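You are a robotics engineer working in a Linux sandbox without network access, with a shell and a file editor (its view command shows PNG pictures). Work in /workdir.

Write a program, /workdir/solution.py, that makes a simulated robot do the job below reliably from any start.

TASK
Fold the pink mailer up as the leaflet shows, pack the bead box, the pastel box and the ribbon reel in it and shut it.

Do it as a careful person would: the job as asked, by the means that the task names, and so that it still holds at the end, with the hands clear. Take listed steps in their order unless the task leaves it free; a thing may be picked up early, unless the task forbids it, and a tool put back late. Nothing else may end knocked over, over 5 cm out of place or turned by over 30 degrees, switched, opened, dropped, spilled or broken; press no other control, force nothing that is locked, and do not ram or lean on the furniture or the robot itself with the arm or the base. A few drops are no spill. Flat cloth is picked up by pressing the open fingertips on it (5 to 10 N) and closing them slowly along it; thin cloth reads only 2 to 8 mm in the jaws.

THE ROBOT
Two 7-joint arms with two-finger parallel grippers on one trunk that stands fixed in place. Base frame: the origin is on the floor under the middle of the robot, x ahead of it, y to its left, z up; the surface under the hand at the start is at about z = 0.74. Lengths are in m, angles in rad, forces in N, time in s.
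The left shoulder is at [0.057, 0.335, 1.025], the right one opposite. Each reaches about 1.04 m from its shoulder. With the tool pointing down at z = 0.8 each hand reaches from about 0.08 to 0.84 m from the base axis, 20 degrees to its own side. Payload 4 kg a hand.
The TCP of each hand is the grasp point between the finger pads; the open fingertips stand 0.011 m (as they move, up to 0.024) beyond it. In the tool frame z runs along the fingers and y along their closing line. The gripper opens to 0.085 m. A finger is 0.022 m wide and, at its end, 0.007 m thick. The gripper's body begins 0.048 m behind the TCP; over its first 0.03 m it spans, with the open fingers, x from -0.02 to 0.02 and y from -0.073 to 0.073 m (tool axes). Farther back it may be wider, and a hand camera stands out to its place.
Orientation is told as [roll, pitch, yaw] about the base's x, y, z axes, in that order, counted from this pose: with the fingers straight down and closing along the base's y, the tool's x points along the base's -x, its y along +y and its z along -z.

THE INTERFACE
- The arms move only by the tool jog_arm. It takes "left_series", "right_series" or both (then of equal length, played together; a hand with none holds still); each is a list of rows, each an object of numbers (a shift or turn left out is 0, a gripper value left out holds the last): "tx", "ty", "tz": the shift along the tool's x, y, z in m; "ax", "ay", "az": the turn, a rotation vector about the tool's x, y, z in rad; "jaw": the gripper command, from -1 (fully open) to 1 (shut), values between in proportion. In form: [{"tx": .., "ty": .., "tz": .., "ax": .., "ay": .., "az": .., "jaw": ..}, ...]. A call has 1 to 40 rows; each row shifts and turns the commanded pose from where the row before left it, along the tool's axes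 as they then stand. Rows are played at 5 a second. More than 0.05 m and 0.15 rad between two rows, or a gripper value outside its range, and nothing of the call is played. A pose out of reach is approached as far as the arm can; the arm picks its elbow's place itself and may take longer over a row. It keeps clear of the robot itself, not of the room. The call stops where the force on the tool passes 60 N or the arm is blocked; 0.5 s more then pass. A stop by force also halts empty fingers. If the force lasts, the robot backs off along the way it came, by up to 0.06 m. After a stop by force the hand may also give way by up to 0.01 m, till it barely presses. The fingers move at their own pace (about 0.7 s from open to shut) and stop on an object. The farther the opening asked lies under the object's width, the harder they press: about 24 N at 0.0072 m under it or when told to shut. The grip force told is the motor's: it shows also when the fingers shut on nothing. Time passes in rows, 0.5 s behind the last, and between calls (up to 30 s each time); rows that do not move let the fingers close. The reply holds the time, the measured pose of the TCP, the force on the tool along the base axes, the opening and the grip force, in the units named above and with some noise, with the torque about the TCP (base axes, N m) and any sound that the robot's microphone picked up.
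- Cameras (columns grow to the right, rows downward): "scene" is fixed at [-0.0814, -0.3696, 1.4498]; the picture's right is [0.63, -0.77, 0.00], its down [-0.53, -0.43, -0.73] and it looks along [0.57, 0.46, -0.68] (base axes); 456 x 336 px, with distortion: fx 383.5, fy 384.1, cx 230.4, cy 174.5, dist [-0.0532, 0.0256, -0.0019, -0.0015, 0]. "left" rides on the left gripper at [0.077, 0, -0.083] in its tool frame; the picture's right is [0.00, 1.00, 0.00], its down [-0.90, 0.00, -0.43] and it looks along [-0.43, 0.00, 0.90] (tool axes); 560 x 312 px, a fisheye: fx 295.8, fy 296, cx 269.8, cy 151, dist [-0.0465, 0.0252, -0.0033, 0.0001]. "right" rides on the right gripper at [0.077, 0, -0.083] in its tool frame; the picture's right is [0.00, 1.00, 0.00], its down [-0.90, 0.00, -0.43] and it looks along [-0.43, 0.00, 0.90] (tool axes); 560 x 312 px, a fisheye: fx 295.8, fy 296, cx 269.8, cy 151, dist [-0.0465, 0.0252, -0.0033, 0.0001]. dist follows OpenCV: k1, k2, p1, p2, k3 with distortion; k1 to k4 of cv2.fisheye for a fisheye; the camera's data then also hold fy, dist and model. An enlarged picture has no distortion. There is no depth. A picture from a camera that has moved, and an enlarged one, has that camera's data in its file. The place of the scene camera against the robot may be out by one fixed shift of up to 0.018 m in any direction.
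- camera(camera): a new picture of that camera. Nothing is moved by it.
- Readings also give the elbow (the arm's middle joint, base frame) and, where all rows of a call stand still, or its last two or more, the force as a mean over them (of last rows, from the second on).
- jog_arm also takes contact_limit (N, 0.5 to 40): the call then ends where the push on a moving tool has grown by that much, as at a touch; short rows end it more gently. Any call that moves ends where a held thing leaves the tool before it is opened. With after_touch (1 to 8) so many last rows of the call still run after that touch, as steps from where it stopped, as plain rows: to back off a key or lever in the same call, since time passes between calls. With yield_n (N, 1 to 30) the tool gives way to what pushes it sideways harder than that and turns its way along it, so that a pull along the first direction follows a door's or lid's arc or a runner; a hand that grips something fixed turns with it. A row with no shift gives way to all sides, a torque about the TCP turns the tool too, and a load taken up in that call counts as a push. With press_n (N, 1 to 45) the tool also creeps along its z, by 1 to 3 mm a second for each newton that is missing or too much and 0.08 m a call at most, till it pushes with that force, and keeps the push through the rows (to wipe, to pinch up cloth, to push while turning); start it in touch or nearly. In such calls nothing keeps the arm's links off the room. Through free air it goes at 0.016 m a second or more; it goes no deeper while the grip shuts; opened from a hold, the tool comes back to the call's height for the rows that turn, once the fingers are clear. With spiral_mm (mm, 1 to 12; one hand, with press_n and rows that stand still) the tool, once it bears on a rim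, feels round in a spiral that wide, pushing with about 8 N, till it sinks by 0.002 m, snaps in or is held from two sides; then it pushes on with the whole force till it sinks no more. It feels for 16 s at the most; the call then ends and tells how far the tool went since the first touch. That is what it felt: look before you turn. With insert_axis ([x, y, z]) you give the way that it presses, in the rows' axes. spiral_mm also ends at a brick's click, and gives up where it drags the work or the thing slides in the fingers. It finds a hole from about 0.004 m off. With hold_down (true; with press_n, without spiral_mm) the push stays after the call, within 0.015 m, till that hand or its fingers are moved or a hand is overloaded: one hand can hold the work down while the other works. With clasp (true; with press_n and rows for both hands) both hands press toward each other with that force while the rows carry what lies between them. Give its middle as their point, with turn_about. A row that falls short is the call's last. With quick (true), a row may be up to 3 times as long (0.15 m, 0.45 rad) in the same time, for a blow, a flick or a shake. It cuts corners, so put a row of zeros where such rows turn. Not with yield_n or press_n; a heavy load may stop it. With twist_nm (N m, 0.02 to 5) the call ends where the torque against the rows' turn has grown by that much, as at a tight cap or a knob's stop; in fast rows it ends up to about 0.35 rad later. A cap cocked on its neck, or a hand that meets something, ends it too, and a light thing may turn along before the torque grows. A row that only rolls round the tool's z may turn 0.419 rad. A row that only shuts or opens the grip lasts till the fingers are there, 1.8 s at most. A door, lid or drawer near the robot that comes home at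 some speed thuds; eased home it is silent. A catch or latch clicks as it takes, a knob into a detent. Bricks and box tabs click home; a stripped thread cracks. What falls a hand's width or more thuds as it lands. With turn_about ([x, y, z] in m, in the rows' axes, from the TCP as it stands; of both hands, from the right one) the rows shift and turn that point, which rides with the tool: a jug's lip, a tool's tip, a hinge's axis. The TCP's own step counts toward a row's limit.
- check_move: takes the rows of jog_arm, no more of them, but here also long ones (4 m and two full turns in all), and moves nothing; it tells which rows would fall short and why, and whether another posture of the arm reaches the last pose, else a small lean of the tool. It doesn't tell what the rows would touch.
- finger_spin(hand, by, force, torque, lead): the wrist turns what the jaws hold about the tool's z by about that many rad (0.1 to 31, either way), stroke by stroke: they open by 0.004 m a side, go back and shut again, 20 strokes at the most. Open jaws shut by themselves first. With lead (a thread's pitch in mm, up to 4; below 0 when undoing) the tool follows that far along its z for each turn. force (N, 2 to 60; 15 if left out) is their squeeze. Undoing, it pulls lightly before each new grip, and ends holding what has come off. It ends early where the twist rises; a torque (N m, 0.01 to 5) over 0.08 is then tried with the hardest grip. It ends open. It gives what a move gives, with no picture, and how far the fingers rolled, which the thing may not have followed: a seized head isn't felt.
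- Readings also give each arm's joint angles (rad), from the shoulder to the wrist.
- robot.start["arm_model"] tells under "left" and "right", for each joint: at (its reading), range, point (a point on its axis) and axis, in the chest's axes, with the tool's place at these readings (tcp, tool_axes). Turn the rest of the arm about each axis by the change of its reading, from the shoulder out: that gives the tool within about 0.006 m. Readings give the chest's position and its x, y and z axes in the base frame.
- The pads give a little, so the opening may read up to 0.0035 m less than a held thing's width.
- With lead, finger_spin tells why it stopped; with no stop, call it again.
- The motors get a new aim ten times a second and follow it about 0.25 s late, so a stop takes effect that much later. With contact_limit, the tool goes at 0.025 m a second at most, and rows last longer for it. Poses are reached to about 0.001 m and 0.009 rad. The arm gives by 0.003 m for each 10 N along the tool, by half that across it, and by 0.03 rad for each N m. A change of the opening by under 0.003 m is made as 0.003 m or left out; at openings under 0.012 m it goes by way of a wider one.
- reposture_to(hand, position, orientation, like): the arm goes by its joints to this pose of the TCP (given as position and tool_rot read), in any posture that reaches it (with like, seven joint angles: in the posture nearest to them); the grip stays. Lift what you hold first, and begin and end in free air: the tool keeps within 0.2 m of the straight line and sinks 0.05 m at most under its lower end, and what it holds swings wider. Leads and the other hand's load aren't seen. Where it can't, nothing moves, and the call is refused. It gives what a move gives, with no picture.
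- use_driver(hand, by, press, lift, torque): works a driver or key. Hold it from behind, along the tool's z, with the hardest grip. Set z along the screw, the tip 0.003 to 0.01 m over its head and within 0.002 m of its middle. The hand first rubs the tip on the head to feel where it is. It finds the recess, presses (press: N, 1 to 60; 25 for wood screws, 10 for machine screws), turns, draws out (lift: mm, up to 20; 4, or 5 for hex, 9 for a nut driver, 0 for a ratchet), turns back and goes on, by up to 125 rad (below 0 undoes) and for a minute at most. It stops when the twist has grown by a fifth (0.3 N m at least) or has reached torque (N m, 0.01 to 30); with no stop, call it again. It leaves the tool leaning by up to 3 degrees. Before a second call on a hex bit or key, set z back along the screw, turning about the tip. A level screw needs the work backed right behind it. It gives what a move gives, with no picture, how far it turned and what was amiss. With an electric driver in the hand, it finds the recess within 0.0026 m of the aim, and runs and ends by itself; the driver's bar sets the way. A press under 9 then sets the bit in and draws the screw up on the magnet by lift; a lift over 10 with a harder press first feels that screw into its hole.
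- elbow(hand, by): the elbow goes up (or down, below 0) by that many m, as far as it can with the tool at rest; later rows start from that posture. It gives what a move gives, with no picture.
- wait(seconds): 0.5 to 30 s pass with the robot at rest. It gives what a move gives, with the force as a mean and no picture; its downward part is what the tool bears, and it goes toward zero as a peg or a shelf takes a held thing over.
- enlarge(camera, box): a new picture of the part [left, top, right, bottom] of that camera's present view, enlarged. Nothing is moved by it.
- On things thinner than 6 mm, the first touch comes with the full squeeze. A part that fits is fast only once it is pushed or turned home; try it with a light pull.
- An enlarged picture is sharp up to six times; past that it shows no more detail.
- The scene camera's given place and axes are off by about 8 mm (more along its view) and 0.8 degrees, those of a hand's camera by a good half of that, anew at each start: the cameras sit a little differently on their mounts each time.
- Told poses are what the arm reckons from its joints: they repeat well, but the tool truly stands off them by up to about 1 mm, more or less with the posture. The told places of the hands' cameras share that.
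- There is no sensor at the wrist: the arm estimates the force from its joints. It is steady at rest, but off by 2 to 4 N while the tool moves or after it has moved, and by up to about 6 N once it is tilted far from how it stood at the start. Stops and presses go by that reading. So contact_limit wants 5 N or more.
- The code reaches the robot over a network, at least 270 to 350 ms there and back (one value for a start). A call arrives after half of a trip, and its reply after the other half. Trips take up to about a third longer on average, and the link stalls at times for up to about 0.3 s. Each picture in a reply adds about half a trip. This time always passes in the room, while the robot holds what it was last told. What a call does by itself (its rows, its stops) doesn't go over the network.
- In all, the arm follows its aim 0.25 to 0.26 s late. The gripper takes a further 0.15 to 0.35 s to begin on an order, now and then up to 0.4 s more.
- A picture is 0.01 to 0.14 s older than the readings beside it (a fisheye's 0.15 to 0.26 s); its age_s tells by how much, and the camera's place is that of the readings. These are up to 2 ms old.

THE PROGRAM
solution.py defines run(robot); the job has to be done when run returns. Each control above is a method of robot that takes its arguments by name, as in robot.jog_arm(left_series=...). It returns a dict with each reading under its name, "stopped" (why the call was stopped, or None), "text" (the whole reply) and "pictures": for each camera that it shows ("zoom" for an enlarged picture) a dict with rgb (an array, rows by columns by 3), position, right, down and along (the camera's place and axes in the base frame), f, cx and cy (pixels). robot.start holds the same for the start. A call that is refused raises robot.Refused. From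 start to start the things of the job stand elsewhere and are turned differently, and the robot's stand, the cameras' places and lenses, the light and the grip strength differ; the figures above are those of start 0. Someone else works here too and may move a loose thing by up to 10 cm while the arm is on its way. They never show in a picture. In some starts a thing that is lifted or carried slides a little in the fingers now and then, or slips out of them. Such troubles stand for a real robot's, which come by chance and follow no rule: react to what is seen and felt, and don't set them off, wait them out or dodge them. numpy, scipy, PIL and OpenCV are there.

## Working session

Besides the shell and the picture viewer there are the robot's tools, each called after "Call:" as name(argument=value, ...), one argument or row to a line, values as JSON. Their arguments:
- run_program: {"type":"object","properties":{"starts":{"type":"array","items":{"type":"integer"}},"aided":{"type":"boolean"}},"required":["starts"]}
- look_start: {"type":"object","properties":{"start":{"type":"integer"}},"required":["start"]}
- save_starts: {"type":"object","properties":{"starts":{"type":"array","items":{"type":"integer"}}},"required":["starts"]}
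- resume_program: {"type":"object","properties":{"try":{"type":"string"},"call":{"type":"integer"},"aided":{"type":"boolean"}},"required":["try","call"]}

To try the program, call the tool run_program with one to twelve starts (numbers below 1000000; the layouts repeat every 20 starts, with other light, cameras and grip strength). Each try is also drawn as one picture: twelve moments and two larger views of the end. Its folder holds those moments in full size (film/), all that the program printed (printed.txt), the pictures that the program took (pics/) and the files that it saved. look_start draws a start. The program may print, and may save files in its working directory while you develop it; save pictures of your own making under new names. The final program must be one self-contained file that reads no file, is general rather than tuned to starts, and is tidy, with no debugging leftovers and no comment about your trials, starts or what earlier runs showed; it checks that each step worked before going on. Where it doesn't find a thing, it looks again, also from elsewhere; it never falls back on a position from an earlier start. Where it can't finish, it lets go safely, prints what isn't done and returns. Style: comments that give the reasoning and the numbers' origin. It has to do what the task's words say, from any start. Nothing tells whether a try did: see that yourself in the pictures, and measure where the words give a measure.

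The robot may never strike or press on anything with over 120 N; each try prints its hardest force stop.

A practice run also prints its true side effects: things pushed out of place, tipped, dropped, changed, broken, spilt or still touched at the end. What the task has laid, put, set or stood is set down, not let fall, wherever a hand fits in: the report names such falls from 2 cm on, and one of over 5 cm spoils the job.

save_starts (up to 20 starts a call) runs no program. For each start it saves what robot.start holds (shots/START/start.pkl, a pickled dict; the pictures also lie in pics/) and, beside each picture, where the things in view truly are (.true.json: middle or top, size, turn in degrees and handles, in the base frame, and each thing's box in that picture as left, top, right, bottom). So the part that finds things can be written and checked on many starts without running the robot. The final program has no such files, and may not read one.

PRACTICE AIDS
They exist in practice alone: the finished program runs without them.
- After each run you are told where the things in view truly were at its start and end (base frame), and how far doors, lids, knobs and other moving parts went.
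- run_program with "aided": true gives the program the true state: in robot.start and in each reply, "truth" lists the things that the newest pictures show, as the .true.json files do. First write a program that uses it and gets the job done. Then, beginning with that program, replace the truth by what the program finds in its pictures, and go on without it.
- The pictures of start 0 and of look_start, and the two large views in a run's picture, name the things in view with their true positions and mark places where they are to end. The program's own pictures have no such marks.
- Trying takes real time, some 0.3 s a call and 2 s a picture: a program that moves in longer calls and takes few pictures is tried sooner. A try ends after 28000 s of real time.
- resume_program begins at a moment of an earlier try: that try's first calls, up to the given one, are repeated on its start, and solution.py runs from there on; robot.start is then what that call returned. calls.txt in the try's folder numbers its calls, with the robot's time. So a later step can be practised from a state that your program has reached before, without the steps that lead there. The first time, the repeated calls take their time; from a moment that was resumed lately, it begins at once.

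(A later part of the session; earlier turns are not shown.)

View /workdir/dev/a.png

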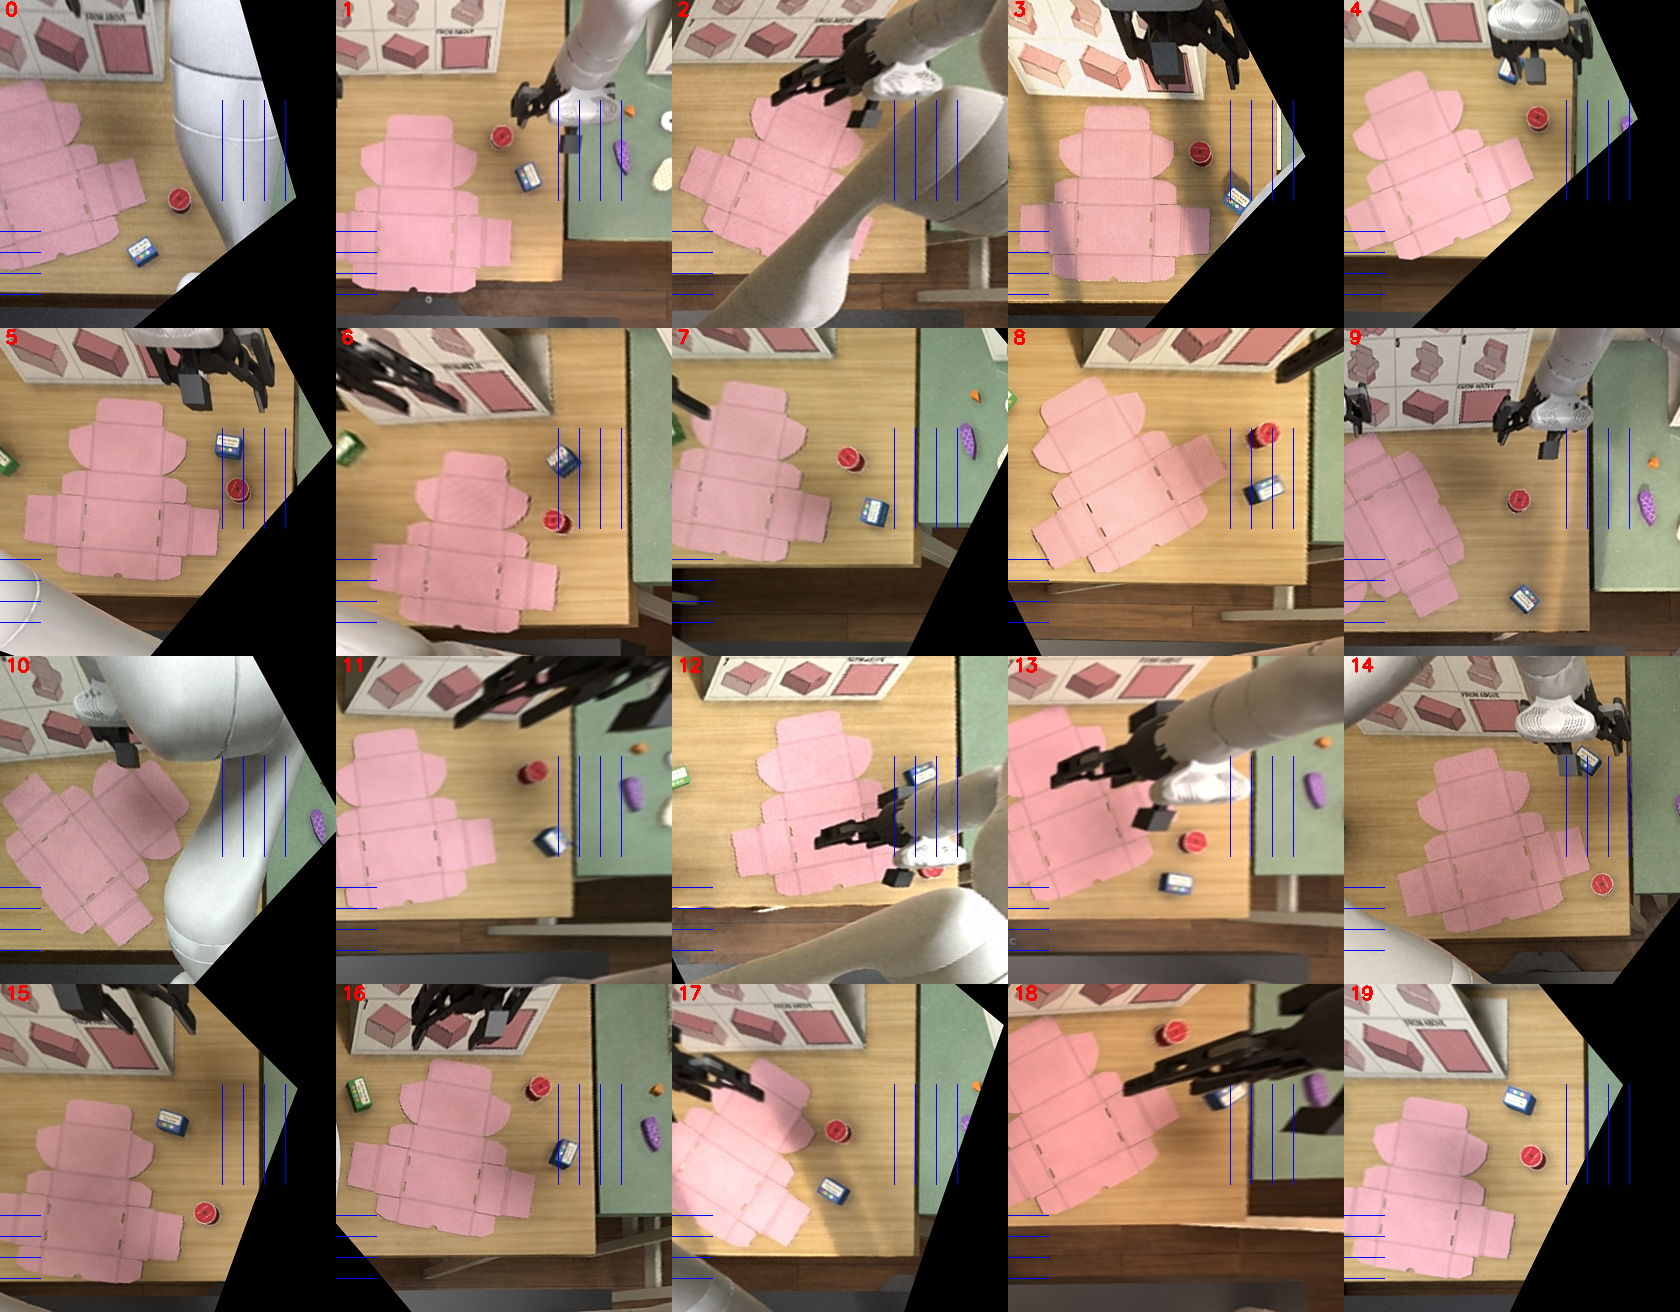

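```bash
cd /workdir; ls; ls src dev; wc -l src/*.py
```

```text
__pycache__
dev
log.txt
pics
runs
shots
solution.py
src
start0
dev:
a.png
b.png
c_fold_033.py
cam.py
chk.py
d1.py
d2.py
d3.py
d4.py
d5.py
e1.py
e10.py
e2.py
e3.py
e4.py
e5.py
e6.py
e7.py
e8.py
e9.py
fake.py
geo.py
kin.py
leaf.png
lib.py
lib0.py
m1.png
m1.py
m2.py
m3.py
m4.py
mk.sh
scenes0.png
scenes1.png
t1.py
t2.py
t3.py
t4.py
t5.py
t6.py
t7.py
wrap.py

src:
a_base.py
b_see.py
c_fold.py
d_job.py
  336 src/a_base.py
  327 src/b_see.py
  366 src/c_fold.py
  227 src/d_job.py
 1256 total
```

```bash
cd /workdir; cat src/a_base.py
```

```text
import re

import numpy as np
import cv2
from scipy import ndimage, optimize
from scipy.spatial.transform import Rotation

# All lengths in this file are mm and all angles degrees; metres and radians appear only in Arms.
HANDS = ("left", "right")
SIDE = {"left": 1, "right": -1}
OTHER = {"left": "right", "right": "left"}
FINGERS_DOWN = np.diag([-1.0, 1.0, -1.0])


class Trouble(Exception):
    """A step has failed and could not be put right."""


class Slipped(Trouble):
    """What a hand held is no longer between its fingers."""


def vec(*parts):
    return np.array(parts, float)


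def sin(a):
    return np.sin(np.radians(a))


def cos(a):
    return np.cos(np.radians(a))


def wrap(a):
    return (a + 180) % 360 - 180


def turned(axis, angle):
    return Rotation.from_rotvec(np.asarray(axis, float) * angle, degrees=True).as_matrix()


def yawed(angle):
    return turned((0, 0, 1), angle)


# ---------------------------------------------------------------------------------------------
# Hand poses
#
# A pose is [x, y, z, yaw, lean_x, lean_y, gap]: the point midway between the fingertips' ends,
# the turn about the fingers, how far the wrist is tipped toward +x and +y, and the opening.
# Yaw is not wrapped, so that going from pose to pose winds the wrist the way it can go.
# At yaw 0 the jaws close along y and the camera is on the robot's side.
# ---------------------------------------------------------------------------------------------

def pose(x, y, z, yaw=0, lean=(0, 0), gap=0):
    return vec(x, y, z, yaw, lean[0], lean[1], gap)


def axes(p):
    return turned((-p[5], p[4], 0), 1) @ yawed(p[3]) @ FINGERS_DOWN


def attitude(tool_axes, near_yaw):
    """Yaw and lean of given tool axes."""
    up = -tool_axes[:, 2]
    lean = up[:2] / max(np.hypot(*up[:2]), 1e-9) * np.degrees(np.arctan2(np.hypot(*up[:2]), up[2]))
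    flat = turned((-lean[1], lean[0], 0), -1) @ tool_axes @ FINGERS_DOWN
    return vec(near_yaw + wrap(np.degrees(np.arctan2(flat[1, 0], flat[0, 0])) - near_yaw), *lean)


def tip_length(gap):
    """The fingers swing on 57 mm links: their ends lie 23.6 mm beyond the TCP when shut, 11 open."""
    return np.sqrt(57.15 ** 2 - (max(gap, 0) / 2 - 6.3) ** 2) - 33.2


def shifted(p, x=0, y=0, z=0, gap=None):
    q = p + vec(x, y, z, 0, 0, 0, 0)
    if gap is not None:
        q[6] = gap
    return q


def withdrawn(p, by, gap=None):
    """The pose drawn back along the fingers."""
    return shifted(p, *(-by * axes(p)[:, 2]), gap=gap)


def swung(p, about, axis, angle):
    """The pose turned about a line."""
    turn = turned(axis, angle)
    return vec(*(about + turn @ (p[:3] - about)), *attitude(turn @ axes(p), p[3]), p[6])


def mirrored(p, side):
    """Steps are written for the left side (side 1) and mirrored for the right (-1)."""
    return p * vec(1, side, 1, side, 1, side, 1)


def with_point(local, at, yaw=0, lean=(0, 0), gap=0):
    """The pose that puts a point of the fingers (tool axes, from between their ends) at a place."""
    p = pose(*at, yaw, lean, gap)
    return shifted(p, *(-axes(p) @ np.asarray(local, float)))


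# The shut fingers' end is 22 x 14 mm; 5.5 mm behind it their backs make it 25 mm thick.
TIP_CORNERS = np.array([(x, s * y, z) for x in (-11, 11) for s in (-1, 1) for y, z in ((7, 0), (12.5, -5.5))])


def touching(point, normal, yaw=0, lean=(0, 0)):
    """The pose in which the shut fingertips just touch a face (normal pointing out) over a point."""
    p = pose(*point, yaw, lean)
    return shifted(p, *(normal * np.max(-TIP_CORNERS @ axes(p).T @ normal)))


def ramp(t, knots, values):
    """Piecewise linear blend of values (numbers or tuples) given at the knots."""
    values = np.asarray(values, float)
    if values.ndim == 1:
        return float(np.interp(t, knots, values))
    return np.array([np.interp(t, knots, column) for column in values.T])


class Arms:
    """Plays poses (base frame) on the robot and keeps its latest readings."""

    def __init__(self, robot):
        self.robot = robot
        self.at = {h: pose(0, 0, 0) for h in HANDS}
        self.force = {}
        self.holding = {}
        self.heard = ""
        self.read(robot.start)
        self.aim = {h: self.at[h].copy() for h in HANDS}

    def read(self, reply):
        self.reply = reply
        self.heard += reply.get("heard", "")
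        for h in HANDS:
            if h + "_position" in reply:
                tool = Rotation.from_euler("xyz", reply[h + "_tool_rot"]).as_matrix() @ FINGERS_DOWN
                gap = 1000 * reply[h + "_finger_gap"]
                tips = 1000 * np.array(reply[h + "_position"]) + tool[:, 2] * tip_length(gap)
                near = self.aim[h][3] if hasattr(self, "aim") else 0
                self.at[h] = vec(*tips, *attitude(tool, near), gap)
                self.force[h] = np.array(reply[h + "_force"])
        return reply

    @staticmethod
    def tcp(p):
        tool = axes(p)
        return p[:3] - tool[:, 2] * tip_length(p[6]), tool

    def row(self, a, b):
        (p, tool), (q, then) = self.tcp(a), self.tcp(b)
        values = [*(tool.T @ (q - p) / 1000), *Rotation.from_matrix(tool.T @ then).as_rotvec(),
                  np.clip(1 - b[6] / 42.5, -1, 1)]
        return {k: float(v) for k, v in zip(("tx", "ty", "tz", "ax", "ay", "az", "jaw"), values)}

    def pieces(self, a, b, step, turn):
        """Rows needed from a to b. A pure roll may go faster (0.419 rad a row)."""
        d = b - a
        if np.abs(d[[0, 1, 2, 4, 5, 6]]).max() < 1e-6:
            return max(1, int(np.ceil(abs(d[3]) / (2.7 * turn))))
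        for n in range(1, 400):
            rows = [self.row(a + d * t, a + d * (t + 1 / n)) for t in (0, 0.5 - 0.5 / n, 1 - 1 / n)]
            if abs(d[3]) / n < 20 and all(np.linalg.norm([r["tx"], r["ty"], r["tz"]]) * 1000 <= step and
                   np.degrees(np.linalg.norm([r["ax"], r["ay"], r["az"]])) <= turn for r in rows):
                return n
        return n

    def play(self, ways, step=40, turn=7.5, **options):
        """Moves hands through lists of poses, in step with each other. Returns why it stopped, if so."""
        length = max(len(w) for w in ways.values())
        ways = {h: [self.aim[h]] + list(w) + [w[-1]] * (length - len(w)) for h, w in ways.items()}
        paths = {h: [w[0]] for h, w in ways.items()}
        for i in range(length):
            n = max(self.pieces(w[i], w[i + 1], step, turn) for w in ways.values())
            for h, w in ways.items():
                paths[h] += [w[i] + (w[i + 1] - w[i]) * (k + 1) / n for k in range(n)]
        paths = {h: p[1:] for h, p in paths.items()}
        while any(paths.values()):
            rows = {h + "_series": [self.row(a, b) for a, b in zip([self.aim[h]] + p, p[:40])] for h, p in paths.items()}
            reply = self.robot.jog_arm(**rows, **options)
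            stopped, done = reply["stopped"], 40
            # Card that slides along a closing finger passes for a lost grip: the move just goes on.
            if stopped and "left the tool" in stopped:
                stopped, done = None, int(re.search(r"row (\d+)", stopped).group(1))
            for h, path in paths.items():
                self.aim[h] = path[:done][-1].copy()
            self.read(reply)
            for h in paths:
                if reply["stopped"] or "press_n" in options:
                    self.settle(h, 1)
                paths[h] = paths[h][done:]
            self.check_grips()
            if stopped:
                return stopped
        return None

    def check_grips(self):
        for hand, least in list(self.holding.items()):
            if self.at[hand][6] < least:
                del self.holding[hand]
                raise Slipped("the %s hand has lost its hold" % hand)

    def settle(self, hand, share):
        """Takes the reached pose for the commanded one, which the robot resets at stops and limits."""
        self.aim[hand][:6] += share * (self.at[hand] - self.aim[hand])[:6]

    def travel(self, ways, step=40):
        """A move that ends in free air, where the reached pose shows the true command."""
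        for attempt in range(3):
            stopped = self.play(ways, step)
            off = {h: np.linalg.norm(self.at[h][:3] - w[-1][:3]) for h, w in ways.items()}
            for h in ways:
                self.settle(h, 1 if off[h] > 2 else 0.4)
            if stopped:
                raise Trouble("a move was stopped: " + stopped)
            ways = {h: w[-1:] for h, w in ways.items() if off[h] > 2.5}
            if not ways:
                return
        raise Trouble("a pose is out of reach")

    def straighten(self, hand, p):
        """Goes to a pose in the usual elbow-up posture, with the wrist wound as the yaw says."""
        position, tool = self.tcp(shifted(p, gap=self.at[hand][6]))
        like = [-0.5, 0.5, -0.85, 1.5, 0.35, 1.25, float(2.7 - np.radians(SIDE[hand] * p[3]))]
        reply = self.robot.reposture_to(
            hand=hand, position=[float(c) / 1000 for c in position], like=like,
            orientation=[float(c) for c in Rotation.from_matrix(tool @ FINGERS_DOWN).as_euler("xyz")])
        self.aim[hand][:6] = p[:6]
        self.read(reply)
        self.settle(hand, 0.4)

    def feel(self, hand, target, limit=6):
        """Moves toward a pose until something is touched; tells whether that happened."""
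        return bool(self.play({hand: [target]}, step=4, contact_limit=limit))

    def press(self, hand, newtons, drift=(0, 0)):
        """Presses straight down and keeps doing so while the other hand works."""
        p = self.aim[hand]
        down = [float(c) for c in axes(p).T @ vec(0, 0, -1)]
        self.play({hand: [shifted(p, drift[0] * k / 3, drift[1] * k / 3) for k in (1, 2, 3)]},
                  press_n=newtons, hold_down=True, insert_axis=down)

    def wait(self, seconds):
        self.read(self.robot.wait(seconds=seconds))

    def picture(self, camera):
        return self.read(self.robot.camera(camera=camera))["pictures"][camera]


# ---------------------------------------------------------------------------------------------
# The mailer
#
# Its frame lies on the table under the middle of the floor panel, x toward the lid, y to the
# left. The outline was measured on overhead pictures of the flat blank. The card is 3 mm thick
# and hinges in its middle plane.
# ---------------------------------------------------------------------------------------------

CARD = 3.0
WALL_X, LID_X, TUCK_X, END_X = 58.8, 122.0, 236.1, 291.0
EAR_Y, WING_Y, OUTER_Y, TOP_Y, INNER_Y, FLAP_Y = 90.0, 82.0, 93.3, 156.3, 163.1, 222.5
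RIM = 66.0


def panel_table():
    """name: (parent, a point of the hinge, its axis, outline in the flat blank)"""
    def both(half):
        return half + [(x, -y) for x, y in half[::-1]]

    def across(half, side):
        return [(x, y * side) for x, y in half + [(-x, y) for x, y in half[::-1]]]

    notch = [(-LID_X + 10 * cos(a), 10 * sin(a)) for a in (90, 60, 30, 0)]
    corner = [(END_X - 22 + 22 * cos(a), 55 + 22 * sin(a)) for a in (90, 67.5, 45, 22.5, 0)]
    ear = [(120.5, 90), (118.5, 119), (104, 144), (66, 144), (62, 140), (61.5, 90)]
    wing = [(124, 82), (131, 103), (148, 121), (172, 135), (209, 135), (228, 82)]
    inner = [(56, INNER_Y), (53, FLAP_Y), (42, FLAP_Y), (41, 226), (21, 226), (20, FLAP_Y)]
    table = {
        "floor": (None, (0, 0), (0, 1, 0), both([(-WALL_X, OUTER_Y), (WALL_X, OUTER_Y)])),
        "front": ("floor", (-WALL_X, 0), (0, 1, 0), both([(-WALL_X, EAR_Y), (-LID_X, EAR_Y)] + notch)),
        "back": ("floor", (WALL_X, 0), (0, -1, 0), both([(WALL_X, EAR_Y), (LID_X, EAR_Y)])),
        "lid": ("back", (LID_X, 0), (0, -1, 0), both([(LID_X, WING_Y), (TUCK_X, WING_Y)])),
        "tuck": ("lid", (TUCK_X, 0), (0, -1, 0), both([(TUCK_X, 77)] + corner)),
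    }
    for name, s in SIDE.items():
        axis = (s, 0, 0)
        table[name + " front ear"] = ("front", (0, s * EAR_Y), axis, [(-x, s * y) for x, y in ear])
        table[name + " back ear"] = ("back", (0, s * EAR_Y), axis, [(x, s * y) for x, y in ear])
        table[name + " wing"] = ("lid", (0, s * WING_Y), axis, [(x, s * y) for x, y in wing])
        table[name + " outer"] = ("floor", (0, s * OUTER_Y), axis, across([(60, OUTER_Y), (60, TOP_Y)], s))
        table[name + " top"] = (name + " outer", (0, s * TOP_Y), axis, across([(58, TOP_Y), (58, INNER_Y)], s))
        table[name + " inner"] = (name + " top", (0, s * INNER_Y), axis, across(inner, s))
    return table


PANELS = panel_table()


def panel_places(folds):
    """Turn and shift of each panel, from the flat blank to the mailer folded by these angles."""
    places = {}
    for name, (parent, point, axis, _) in PANELS.items():
        turn, shift = places[parent] if parent else (np.eye(3), np.zeros(3))
        hinge, fold = vec(*point, CARD / 2), turned(axis, folds.get(name, 0))
        places[name] = (turn @ fold, turn @ (hinge - fold @ hinge) + shift)
    return places


def outer_face(name, x, y, folds):
    """Where a point of the blank's underside is once folded, and the way that face then looks."""
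    turn, shift = panel_places(folds)[name]
    return turn @ vec(x, y, 0) + shift, -turn[:, 2]


class Mailer:
    """Where the mailer is taken to stand and how far it is folded."""

    def __init__(self, x, y, yaw, table):
        self.x, self.y, self.yaw, self.table = x, y, yaw, table
        self.folds = {}

    def point(self, points):
        return np.asarray(points, float) @ yawed(self.yaw).T + (self.x, self.y, self.table)

    def base(self, p, side=1):
        """A pose in the mailer's frame as one in the base frame."""
        p = mirrored(p, side)
        return vec(*self.point(p[:3]), p[3] + self.yaw, *(yawed(self.yaw)[:2, :2] @ p[4:6]), p[6])

    def local(self, p, side=1):
        back = yawed(-self.yaw)
        return mirrored(vec(*(back @ (p[:3] - (self.x, self.y, self.table))), p[3] - self.yaw,
                            *(back[:2, :2] @ p[4:6]), p[6]), side)
```

```bash
cd /workdir; cat src/b_see.py
```

```text
# ---------------------------------------------------------------------------------------------
# Seeing
#
# Things are found by fitting their known shape to the line where their colour gives way to the
# table's wood. A shape is a list of closed rings of points that together cover its body.
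# ---------------------------------------------------------------------------------------------

# The border found between a bright colour and wood lies this many pixels outside the true edge.
BLEED = 0.9


def ring(corners, spacing=7):
    """A closed outline with points every few mm."""
    corners = np.asarray(corners, float)
    return np.vstack([np.linspace(a, b, int(np.linalg.norm(b - a) / spacing) + 1, endpoint=False)
                      for a, b in zip(corners, np.roll(corners, -1, axis=0))])


def at_height(points, z):
    return np.concatenate([points, np.full(points.shape[:-1] + (1,), float(z))], axis=-1)


PANEL_RINGS = [(name, at_height(ring(panel[3]), z)) for name, panel in PANELS.items() for z in (0, CARD)]


def mailer_shape(box):
    places = panel_places(box.folds)
    turn, shift = yawed(box.yaw), vec(box.x, box.y, box.table)
    return [(points @ places[name][0].T + places[name][1]) @ turn.T + shift for name, points in PANEL_RINGS]


class Good:
    """A thing to pack: its colour and size, where it lies, and how it goes into the mailer."""

    def __init__(self, name, colour, length, width, berth, lean=0, tilt=0, round_=False):
        self.name, self.colour, self.length, self.width, self.round = name, colour, length, width, round_
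        self.berth, self.lean, self.tilt = berth, lean, tilt
        self.height = 18
        self.place, self.yaw = None, 0
        self.radius = width / 2 if round_ else np.hypot(length, width) / 2

    def shape(self, x, y, yaw, floor):
        """The jaws close across the width; at yaw 0 that is along y, as for a hand."""
        if self.round:
            corners = [(cos(a), sin(a)) for a in range(0, 360, 10)]
        else:
            corners = [(1, 1), (-1, 1), (-1, -1), (1, -1)]
        outline = ring(np.array(corners) * (self.length / 2, self.width / 2), 4)
        return [at_height(outline, z) @ yawed(yaw).T + (x, y, floor) for z in np.linspace(0, self.height, 4)]


def chroma(picture):
    """log(red/green), log(blue/green) and brightness; shade and exposure change the first two little."""
    rgb = cv2.GaussianBlur(np.asarray(picture["rgb"], np.float32), (0, 0), 0.7) + 6
    return np.log(rgb[..., 0] / rgb[..., 1]), np.log(rgb[..., 2] / rgb[..., 1]), rgb.mean(axis=2)


class Camera:
    """What is learnt about a hand camera: its shift and turn on the mount, and its colour cast."""

    def __init__(self):
        self.mount = np.zeros(6)
        self.cast = 0.0

    def balance(self, pictures):
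        """In white light the card's top shows 3 % more blue than green."""
        u, v, bright = np.concatenate([chroma(p) for p in pictures], axis=1)
        pink = (bright > 70) & (u > 0.12) & (np.abs(v) < 0.7 * u)
        if pink.sum() > 2000:
            self.cast = float(np.median(v[pink])) - 0.03


class View:
    """A picture of a hand camera, taken with shut fingers, and its colours.

    In the plane of the two log ratios wood lies toward -62 degrees and the card toward 0, its
    walls down to -20, since the table lights them.
    """

    def __init__(self, picture, camera):
        self.picture, self.mount = picture, camera.mount
        self.eye = 1000 * np.asarray(picture["position"], float)
        self.axes = np.array([picture["right"], picture["down"], picture["along"]], float)
        u, v, self.bright = chroma(picture)
        u, v = u + 0.25 * camera.cast, v - camera.cast
        hue, strength = np.degrees(np.arctan2(v, u)), np.hypot(u, v)
        rows, columns = np.indices(hue.shape)
        aside, down = np.abs(columns - picture["cx"]) / picture["f"], (rows - picture["cy"]) / picture["f"]
        self.free = down < np.interp(aside, (0.13, 0.16, 0.3, 0.62), (0.07, 0.2, 0.27, 0.52))
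        lit = self.free & (self.bright > 30)
        glare = self.bright > 220
        self.wood = lit & (hue < -36) & (hue > np.where(glare, -100, -82)) & (strength > np.where(glare, 0.08, 0.14))
        self.colour = {"pink": lit & (hue >= -36) & (hue < 75) & (u > np.where(glare, 0.01, 0.13)) & (v < 0.2) & (u < 0.75),
                       "red": lit & (np.abs(hue) < 30) & (u > 0.5),
                       "green": lit & (hue < -105) & (hue > -160) & (strength > 0.3),
                       "blue": lit & (hue > 95) & (hue < 160) & (strength > 0.2)}
        self.bodies = {"pink": self.colour["pink"]}
        # For each colour a measure that passes through zero on the way from it to wood.
        pinkness = u * sin(36) + v * cos(36)
        self.border = {"pink": pinkness, "red": pinkness, "green": 0.01 - u, "blue": v - u + 0.12}

    def pixels(self, points):
        """The fisheye's projection, with the camera's place on its mount corrected."""
        p = self.picture
        local = ((points - self.eye) @ self.axes.T - self.mount[:3]) @ turned(self.mount[3:], 1)
        off = np.hypot(local[..., 0], local[..., 1]) + 1e-9
        angle = np.minimum(np.arctan2(off, local[..., 2]), 1.3)
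        radius = angle * (1 + sum(k * angle ** (2 * i + 2) for i, k in enumerate(p["dist"])))
        return local[..., :2] * (radius / off)[..., None] * (p["f"], p["fy"]) + (p["cx"], p["cy"])

    @staticmethod
    def sample(image, pixels, outside=0.0):
        return ndimage.map_coordinates(image.astype(np.float32), [pixels[..., 1], pixels[..., 0]], order=1, cval=outside)

    def silhouette(self, shape):
        mask = np.zeros(self.wood.shape, np.uint8)
        for points in shape:
            cv2.fillPoly(mask, [np.round(self.pixels(points) * 16).astype(np.int32)], 1, shift=4)
        return mask.astype(bool)

    def body(self, colour):
        """The goods have dark sides, and labels as pale as wood within a coloured frame."""
        if colour not in self.bodies:
            framed = ndimage.binary_fill_holes(ndimage.binary_closing(self.colour[colour], iterations=4))
            self.bodies[colour] = framed | (self.free & ~self.wood & ~self.colour["pink"])
        return self.bodies[colour]

    def agreement(self, shape, colour):
        """The pixels under a shape that belong to a thing of this colour, less those of bare wood."""
        covered, body = self.silhouette(shape), self.body(colour)
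        return int(body[covered].sum()) - int((self.wood & ~body)[covered].sum())

    def match(self, shape, body, border, reach):
        """Pairs the points on a shape's silhouette with the nearest border between body and wood."""
        covered = self.silhouette(shape)
        rings = [self.pixels(points) for points in shape]
        at = np.vstack(rings)
        along = np.vstack([np.roll(r, -1, axis=0) - np.roll(r, 1, axis=0) for r in rings])
        out = along[:, ::-1] * (1, -1) / (np.linalg.norm(along, axis=1, keepdims=True) + 1e-9)
        out[self.sample(covered, at + 2 * out) > 0.5] *= -1

        def across(image, steps, outside=0.0):
            return self.sample(image, at[:, None] + out[:, None] * steps[..., None], outside)

        exposed = across(covered, vec(1.5, 3, 6), 1.0).max(axis=1) < 0.5
        steps = np.arange(-reach, reach + 0.1, 0.5)
        profile = across(border, steps)
        inner, outer = profile[:, :-1], profile[:, 1:]
        crossing = steps[:-1] + 0.5 * inner / np.maximum(inner - outer, 1e-9)
        true = (inner > 0) & (outer <= 0) & (across(body, steps[:-1] - 3) > 0.5) & (across(self.wood, steps[:-1] + 4) > 0.5)
        nearest = np.argmin(np.where(true, np.abs(crossing), np.inf), axis=1)
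        found = np.flatnonzero(exposed & true.any(axis=1))
        return found, out[found], at[found] + out[found] * (crossing[found, nearest[found], None] - BLEED)


def fit_outline(views, colour, shape_of, guess, spread, reaches=(14, 7, 3)):
    """Adjusts a shape's parameters to the pictures. Returns them and how many points came to fit."""
    values, spread = np.array(guess, float), np.asarray(spread, float)
    for reach in reaches:
        shape = shape_of(values)
        pairs = [v.match(shape, v.body(colour), v.border[colour], reach) for v in views]

        def misfit(values):
            points = np.vstack(shape_of(values))
            return np.concatenate([((v.pixels(points[found]) - border) * out).sum(axis=1)
                                   for v, (found, out, border) in zip(views, pairs)])

        def cost(values):
            # Stray pairs count less and less; neighbouring points do not err independently.
            off, scale = misfit(values), reach / 4
            return np.r_[np.sign(off) * scale * np.sqrt(np.log1p((off / scale) ** 2)) / 1.5, (values - guess) / spread]

        values = optimize.least_squares(cost, values, x_scale=spread, max_nfev=8).x
    return values, int((np.abs(misfit(values)) < 1.5).sum())


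def track_mailer(views, box):
    """Fits place and folds of the partly folded mailer. Returns it, and the share of its silhouette that is amiss."""
    names = [name for name in PANELS if name != "floor"]
    folds = [box.folds.get(name, 0) for name in names]
    # A crease that is untouched or locked is known well; a free one has sprung back more or less.
    spread = [15, 15, 5] + [1.0 if angle in (0, 90) else 8.0 for angle in folds]

    def mailer_of(values):
        mailer = Mailer(*values[:3], box.table)
        mailer.folds = dict(zip(names, values[3:]))
        return mailer

    def fitted(place):
        values, _ = fit_outline(views, "pink", lambda v: mailer_shape(mailer_of(v)), np.r_[place, folds], spread)
        shape, amiss, area = mailer_shape(mailer_of(values)), 0, 1
        for view in views:
            covered = view.silhouette(shape)
            depth = ndimage.distance_transform_edt(covered) - ndimage.distance_transform_edt(~covered)
            amiss += (view.wood & (depth > 2)).sum() + (view.colour["pink"] & (depth < -2) & (depth > -20)).sum()
            area += (covered & view.free).sum()
        return amiss / area, mailer_of(values)

    misfit, seen = fitted((box.x, box.y, box.yaw))
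    if misfit > 0.03:
        # It has been moved: try places and turns all around for where the card is on pink.
        local = mailer_of(np.r_[0, 0, 0, folds])
        points = np.vstack([(r[::5] + r.mean(axis=0) / 4) * 0.8 for r in mailer_shape(local)[::2]])
        shifts = np.stack(np.meshgrid(*[np.arange(-130, 131, 10)] * 2, [0]), -1).reshape(-1, 1, 3) + (box.x, box.y, 0)
        best = (-np.inf,)
        for yaw in box.yaw + np.arange(-60, 61, 5):
            score = sum(v.sample(1.0 * v.colour["pink"] - v.wood, v.pixels(points @ yawed(yaw).T + shifts)) for v in views).mean(axis=1)
            best = max(best, (score.max(), *shifts[score.argmax(), 0, :2], yaw))
        misfit, seen = min((misfit, seen), fitted(best[1:]), key=lambda result: result[0])
    return seen, misfit


class TableMap:
    """The table top as several views show it, in squares of 4 mm."""

    CELL = 4.0

    def __init__(self, views, table):
        self.views, self.table = views, table
        self.points = np.stack(np.meshgrid(np.arange(80, 960, self.CELL), np.arange(-680, 680, self.CELL), indexing="ij"), -1)

    def share(self, image_of, z=0):
        """The mean of an image over the views that see each square, at a height above the table."""
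        total = seen = 0
        for view in self.views:
            pixels = view.pixels(at_height(self.points, self.table + z))
            weight = view.sample(view.free, pixels)
            total, seen = total + weight * view.sample(image_of(view), pixels), seen + weight
        return total / np.maximum(seen, 0.5)

    def cells(self, points):
        return (np.asarray(points)[..., :2] - self.points[0, 0]) / self.CELL

    def look_up(self, grid, points):
        return View.sample(grid, self.cells(points)[..., ::-1])

    def find_blank(self):
        """Place and turn of the flat blank where it covers most pink and least else."""
        evidence = self.share(lambda v: 2.0 * v.colour["pink"] - 1).astype(np.float32)
        best = (-np.inf,)
        for yaw in range(-180, 180, 4):
            stamp = np.zeros((151, 151), np.float32)
            for points in mailer_shape(Mailer(0, 0, yaw, 0))[::2]:
                cv2.fillPoly(stamp, [np.round(points[:, 1::-1] / self.CELL + 75).astype(np.int32)], 1)
            score = cv2.filter2D(evidence, -1, stamp / stamp.sum(), borderType=cv2.BORDER_CONSTANT)
            best = max(best, (score.max(), *self.points.reshape(-1, 2)[score.argmax()], yaw))
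        return best

    def find_bench(self):
        """Finds the table's near and right edges and the leaflet's foot as steps in the map."""
        # The floor is wood too, but less than half as bright.
        wood = self.share(lambda v: v.wood & (v.bright > 0.45 * np.percentile(v.bright[v.wood], 80)) if v.wood.any() else v.wood)
        top = np.minimum(wood + self.share(lambda v: v.colour["pink"]), 1)
        xs, ys = self.points[:, 0, 0], self.points[0, :, 1]

        def squared(grid, yaw):
            return self.look_up(grid, self.points @ yawed(yaw)[:2, :2].T)

        def rise(profile, at, allowed, cells):
            step = ndimage.correlate1d(profile, np.r_[-np.ones(cells), np.ones(cells)] / cells, axis=0, mode="nearest")
            step = np.where(allowed, step, -1)
            index = np.unravel_index(step.argmax(), step.shape)
            return step.max(), at[index[0]] - self.CELL / 2, index

        ahead = (ys > -300) & (ys < 400)
        _, near, yaw = max((*rise(squared(top, a)[:, ahead].mean(axis=1), xs, (xs > 110) & (xs < 460), 3)[:2], a)
                           for a in np.arange(-10, 10.1, 0.5))
        along = (xs > near + 100) & (xs < near + 450)
        right = rise(squared(top, yaw)[along].mean(axis=0), ys, ys < -150, 15)[1]
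        # The leaflet is 420 mm wide. It leans away, so in the map nothing of it lies before its foot.
        strips = ndimage.uniform_filter1d(squared(wood, yaw), int(420 / self.CELL), axis=1)
        allowed = (xs > near + 380)[:, None] & (xs < near + 580)[:, None] & (np.abs(ys) < 300)
        _, foot, index = rise(-strips, xs, allowed, 5)
        return Bench(yaw, near, right, foot, ys[index[1]])

    def find_colour(self, colour, allowed, z=15):
        """The middle of the strongest patch of a colour, 60 mm across, and the share of it there."""
        share = self.share(lambda v: v.colour[colour], z) * allowed
        patches = ndimage.uniform_filter(share, 15)
        peak = self.points.reshape(-1, 2)[patches.argmax()]
        weight = share * (np.linalg.norm(self.points - peak, axis=-1) < 55) + 1e-12
        return np.average(self.points.reshape(-1, 2), axis=0, weights=weight.ravel()), patches.max()


class Bench:
    """The free part of the table, in axes turned to its edges."""

    def __init__(self, yaw, near, right, foot, leaflet):
        self.yaw, self.near, self.right, self.foot, self.leaflet = yaw, near, right, foot, leaflet

    def squared(self, points):
        return np.moveaxis(np.asarray(points)[..., :2] @ yawed(self.yaw)[:2, :2], -1, 0)

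    def inside(self, points):
        """How far points lie inside the table's edges. Its left part, past y = 520, is used by others."""
        x, y = self.squared(points)
        return np.minimum.reduce([x - self.near, y - self.right, 520 - y, self.foot + 130 - x])

    def from_leaflet(self, points):
        x, y = self.squared(points)
        return np.maximum(self.foot - x, np.abs(y - self.leaflet) - 210)


def find_good(good, views, table, allowed_of):
    """Updates where a good lies on the table; tells whether it was seen."""
    chart = TableMap(views, table)
    place, share = chart.find_colour(good.colour, allowed_of(chart.points))
    if share < 0.02:
        return False
    view = max(views, key=lambda v: v.sample(v.free, v.pixels(ring(vec(*place, table) + 45 * np.array(
        [(1, 0, 0), (0, 1, 0), (-1, 0, 0), (0, -1, 0)])))).mean() / np.linalg.norm(v.eye[:2] - place + 1e-3) ** 0.1)

    def shape_of(values):
        return good.shape(*values, table)

    # The label may be off the middle, so place and turn are first tried out over the whole patch.
    guess = vec(*place, 0)
    for step, turn in ((10, 20), (4, 7)):
        turns = [0] if good.round else range(0, 180, 20) if step == 10 else (-turn, 0, turn)
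        guess = max((guess + (step * i, step * k, a) for i in (-1, 0, 1) for k in (-1, 0, 1) for a in turns),
                    key=lambda values: view.agreement(shape_of(values), good.colour))
    values, _ = fit_outline([view], good.colour, shape_of, guess, (6, 6, 10), (6, 3))
    good.place, good.yaw = values[:2], values[2]
    good.fit = view.agreement(shape_of(values), good.colour) / max((view.silhouette(shape_of(values)) & view.free).sum(), 1)
    return good.fit > 0.6
```

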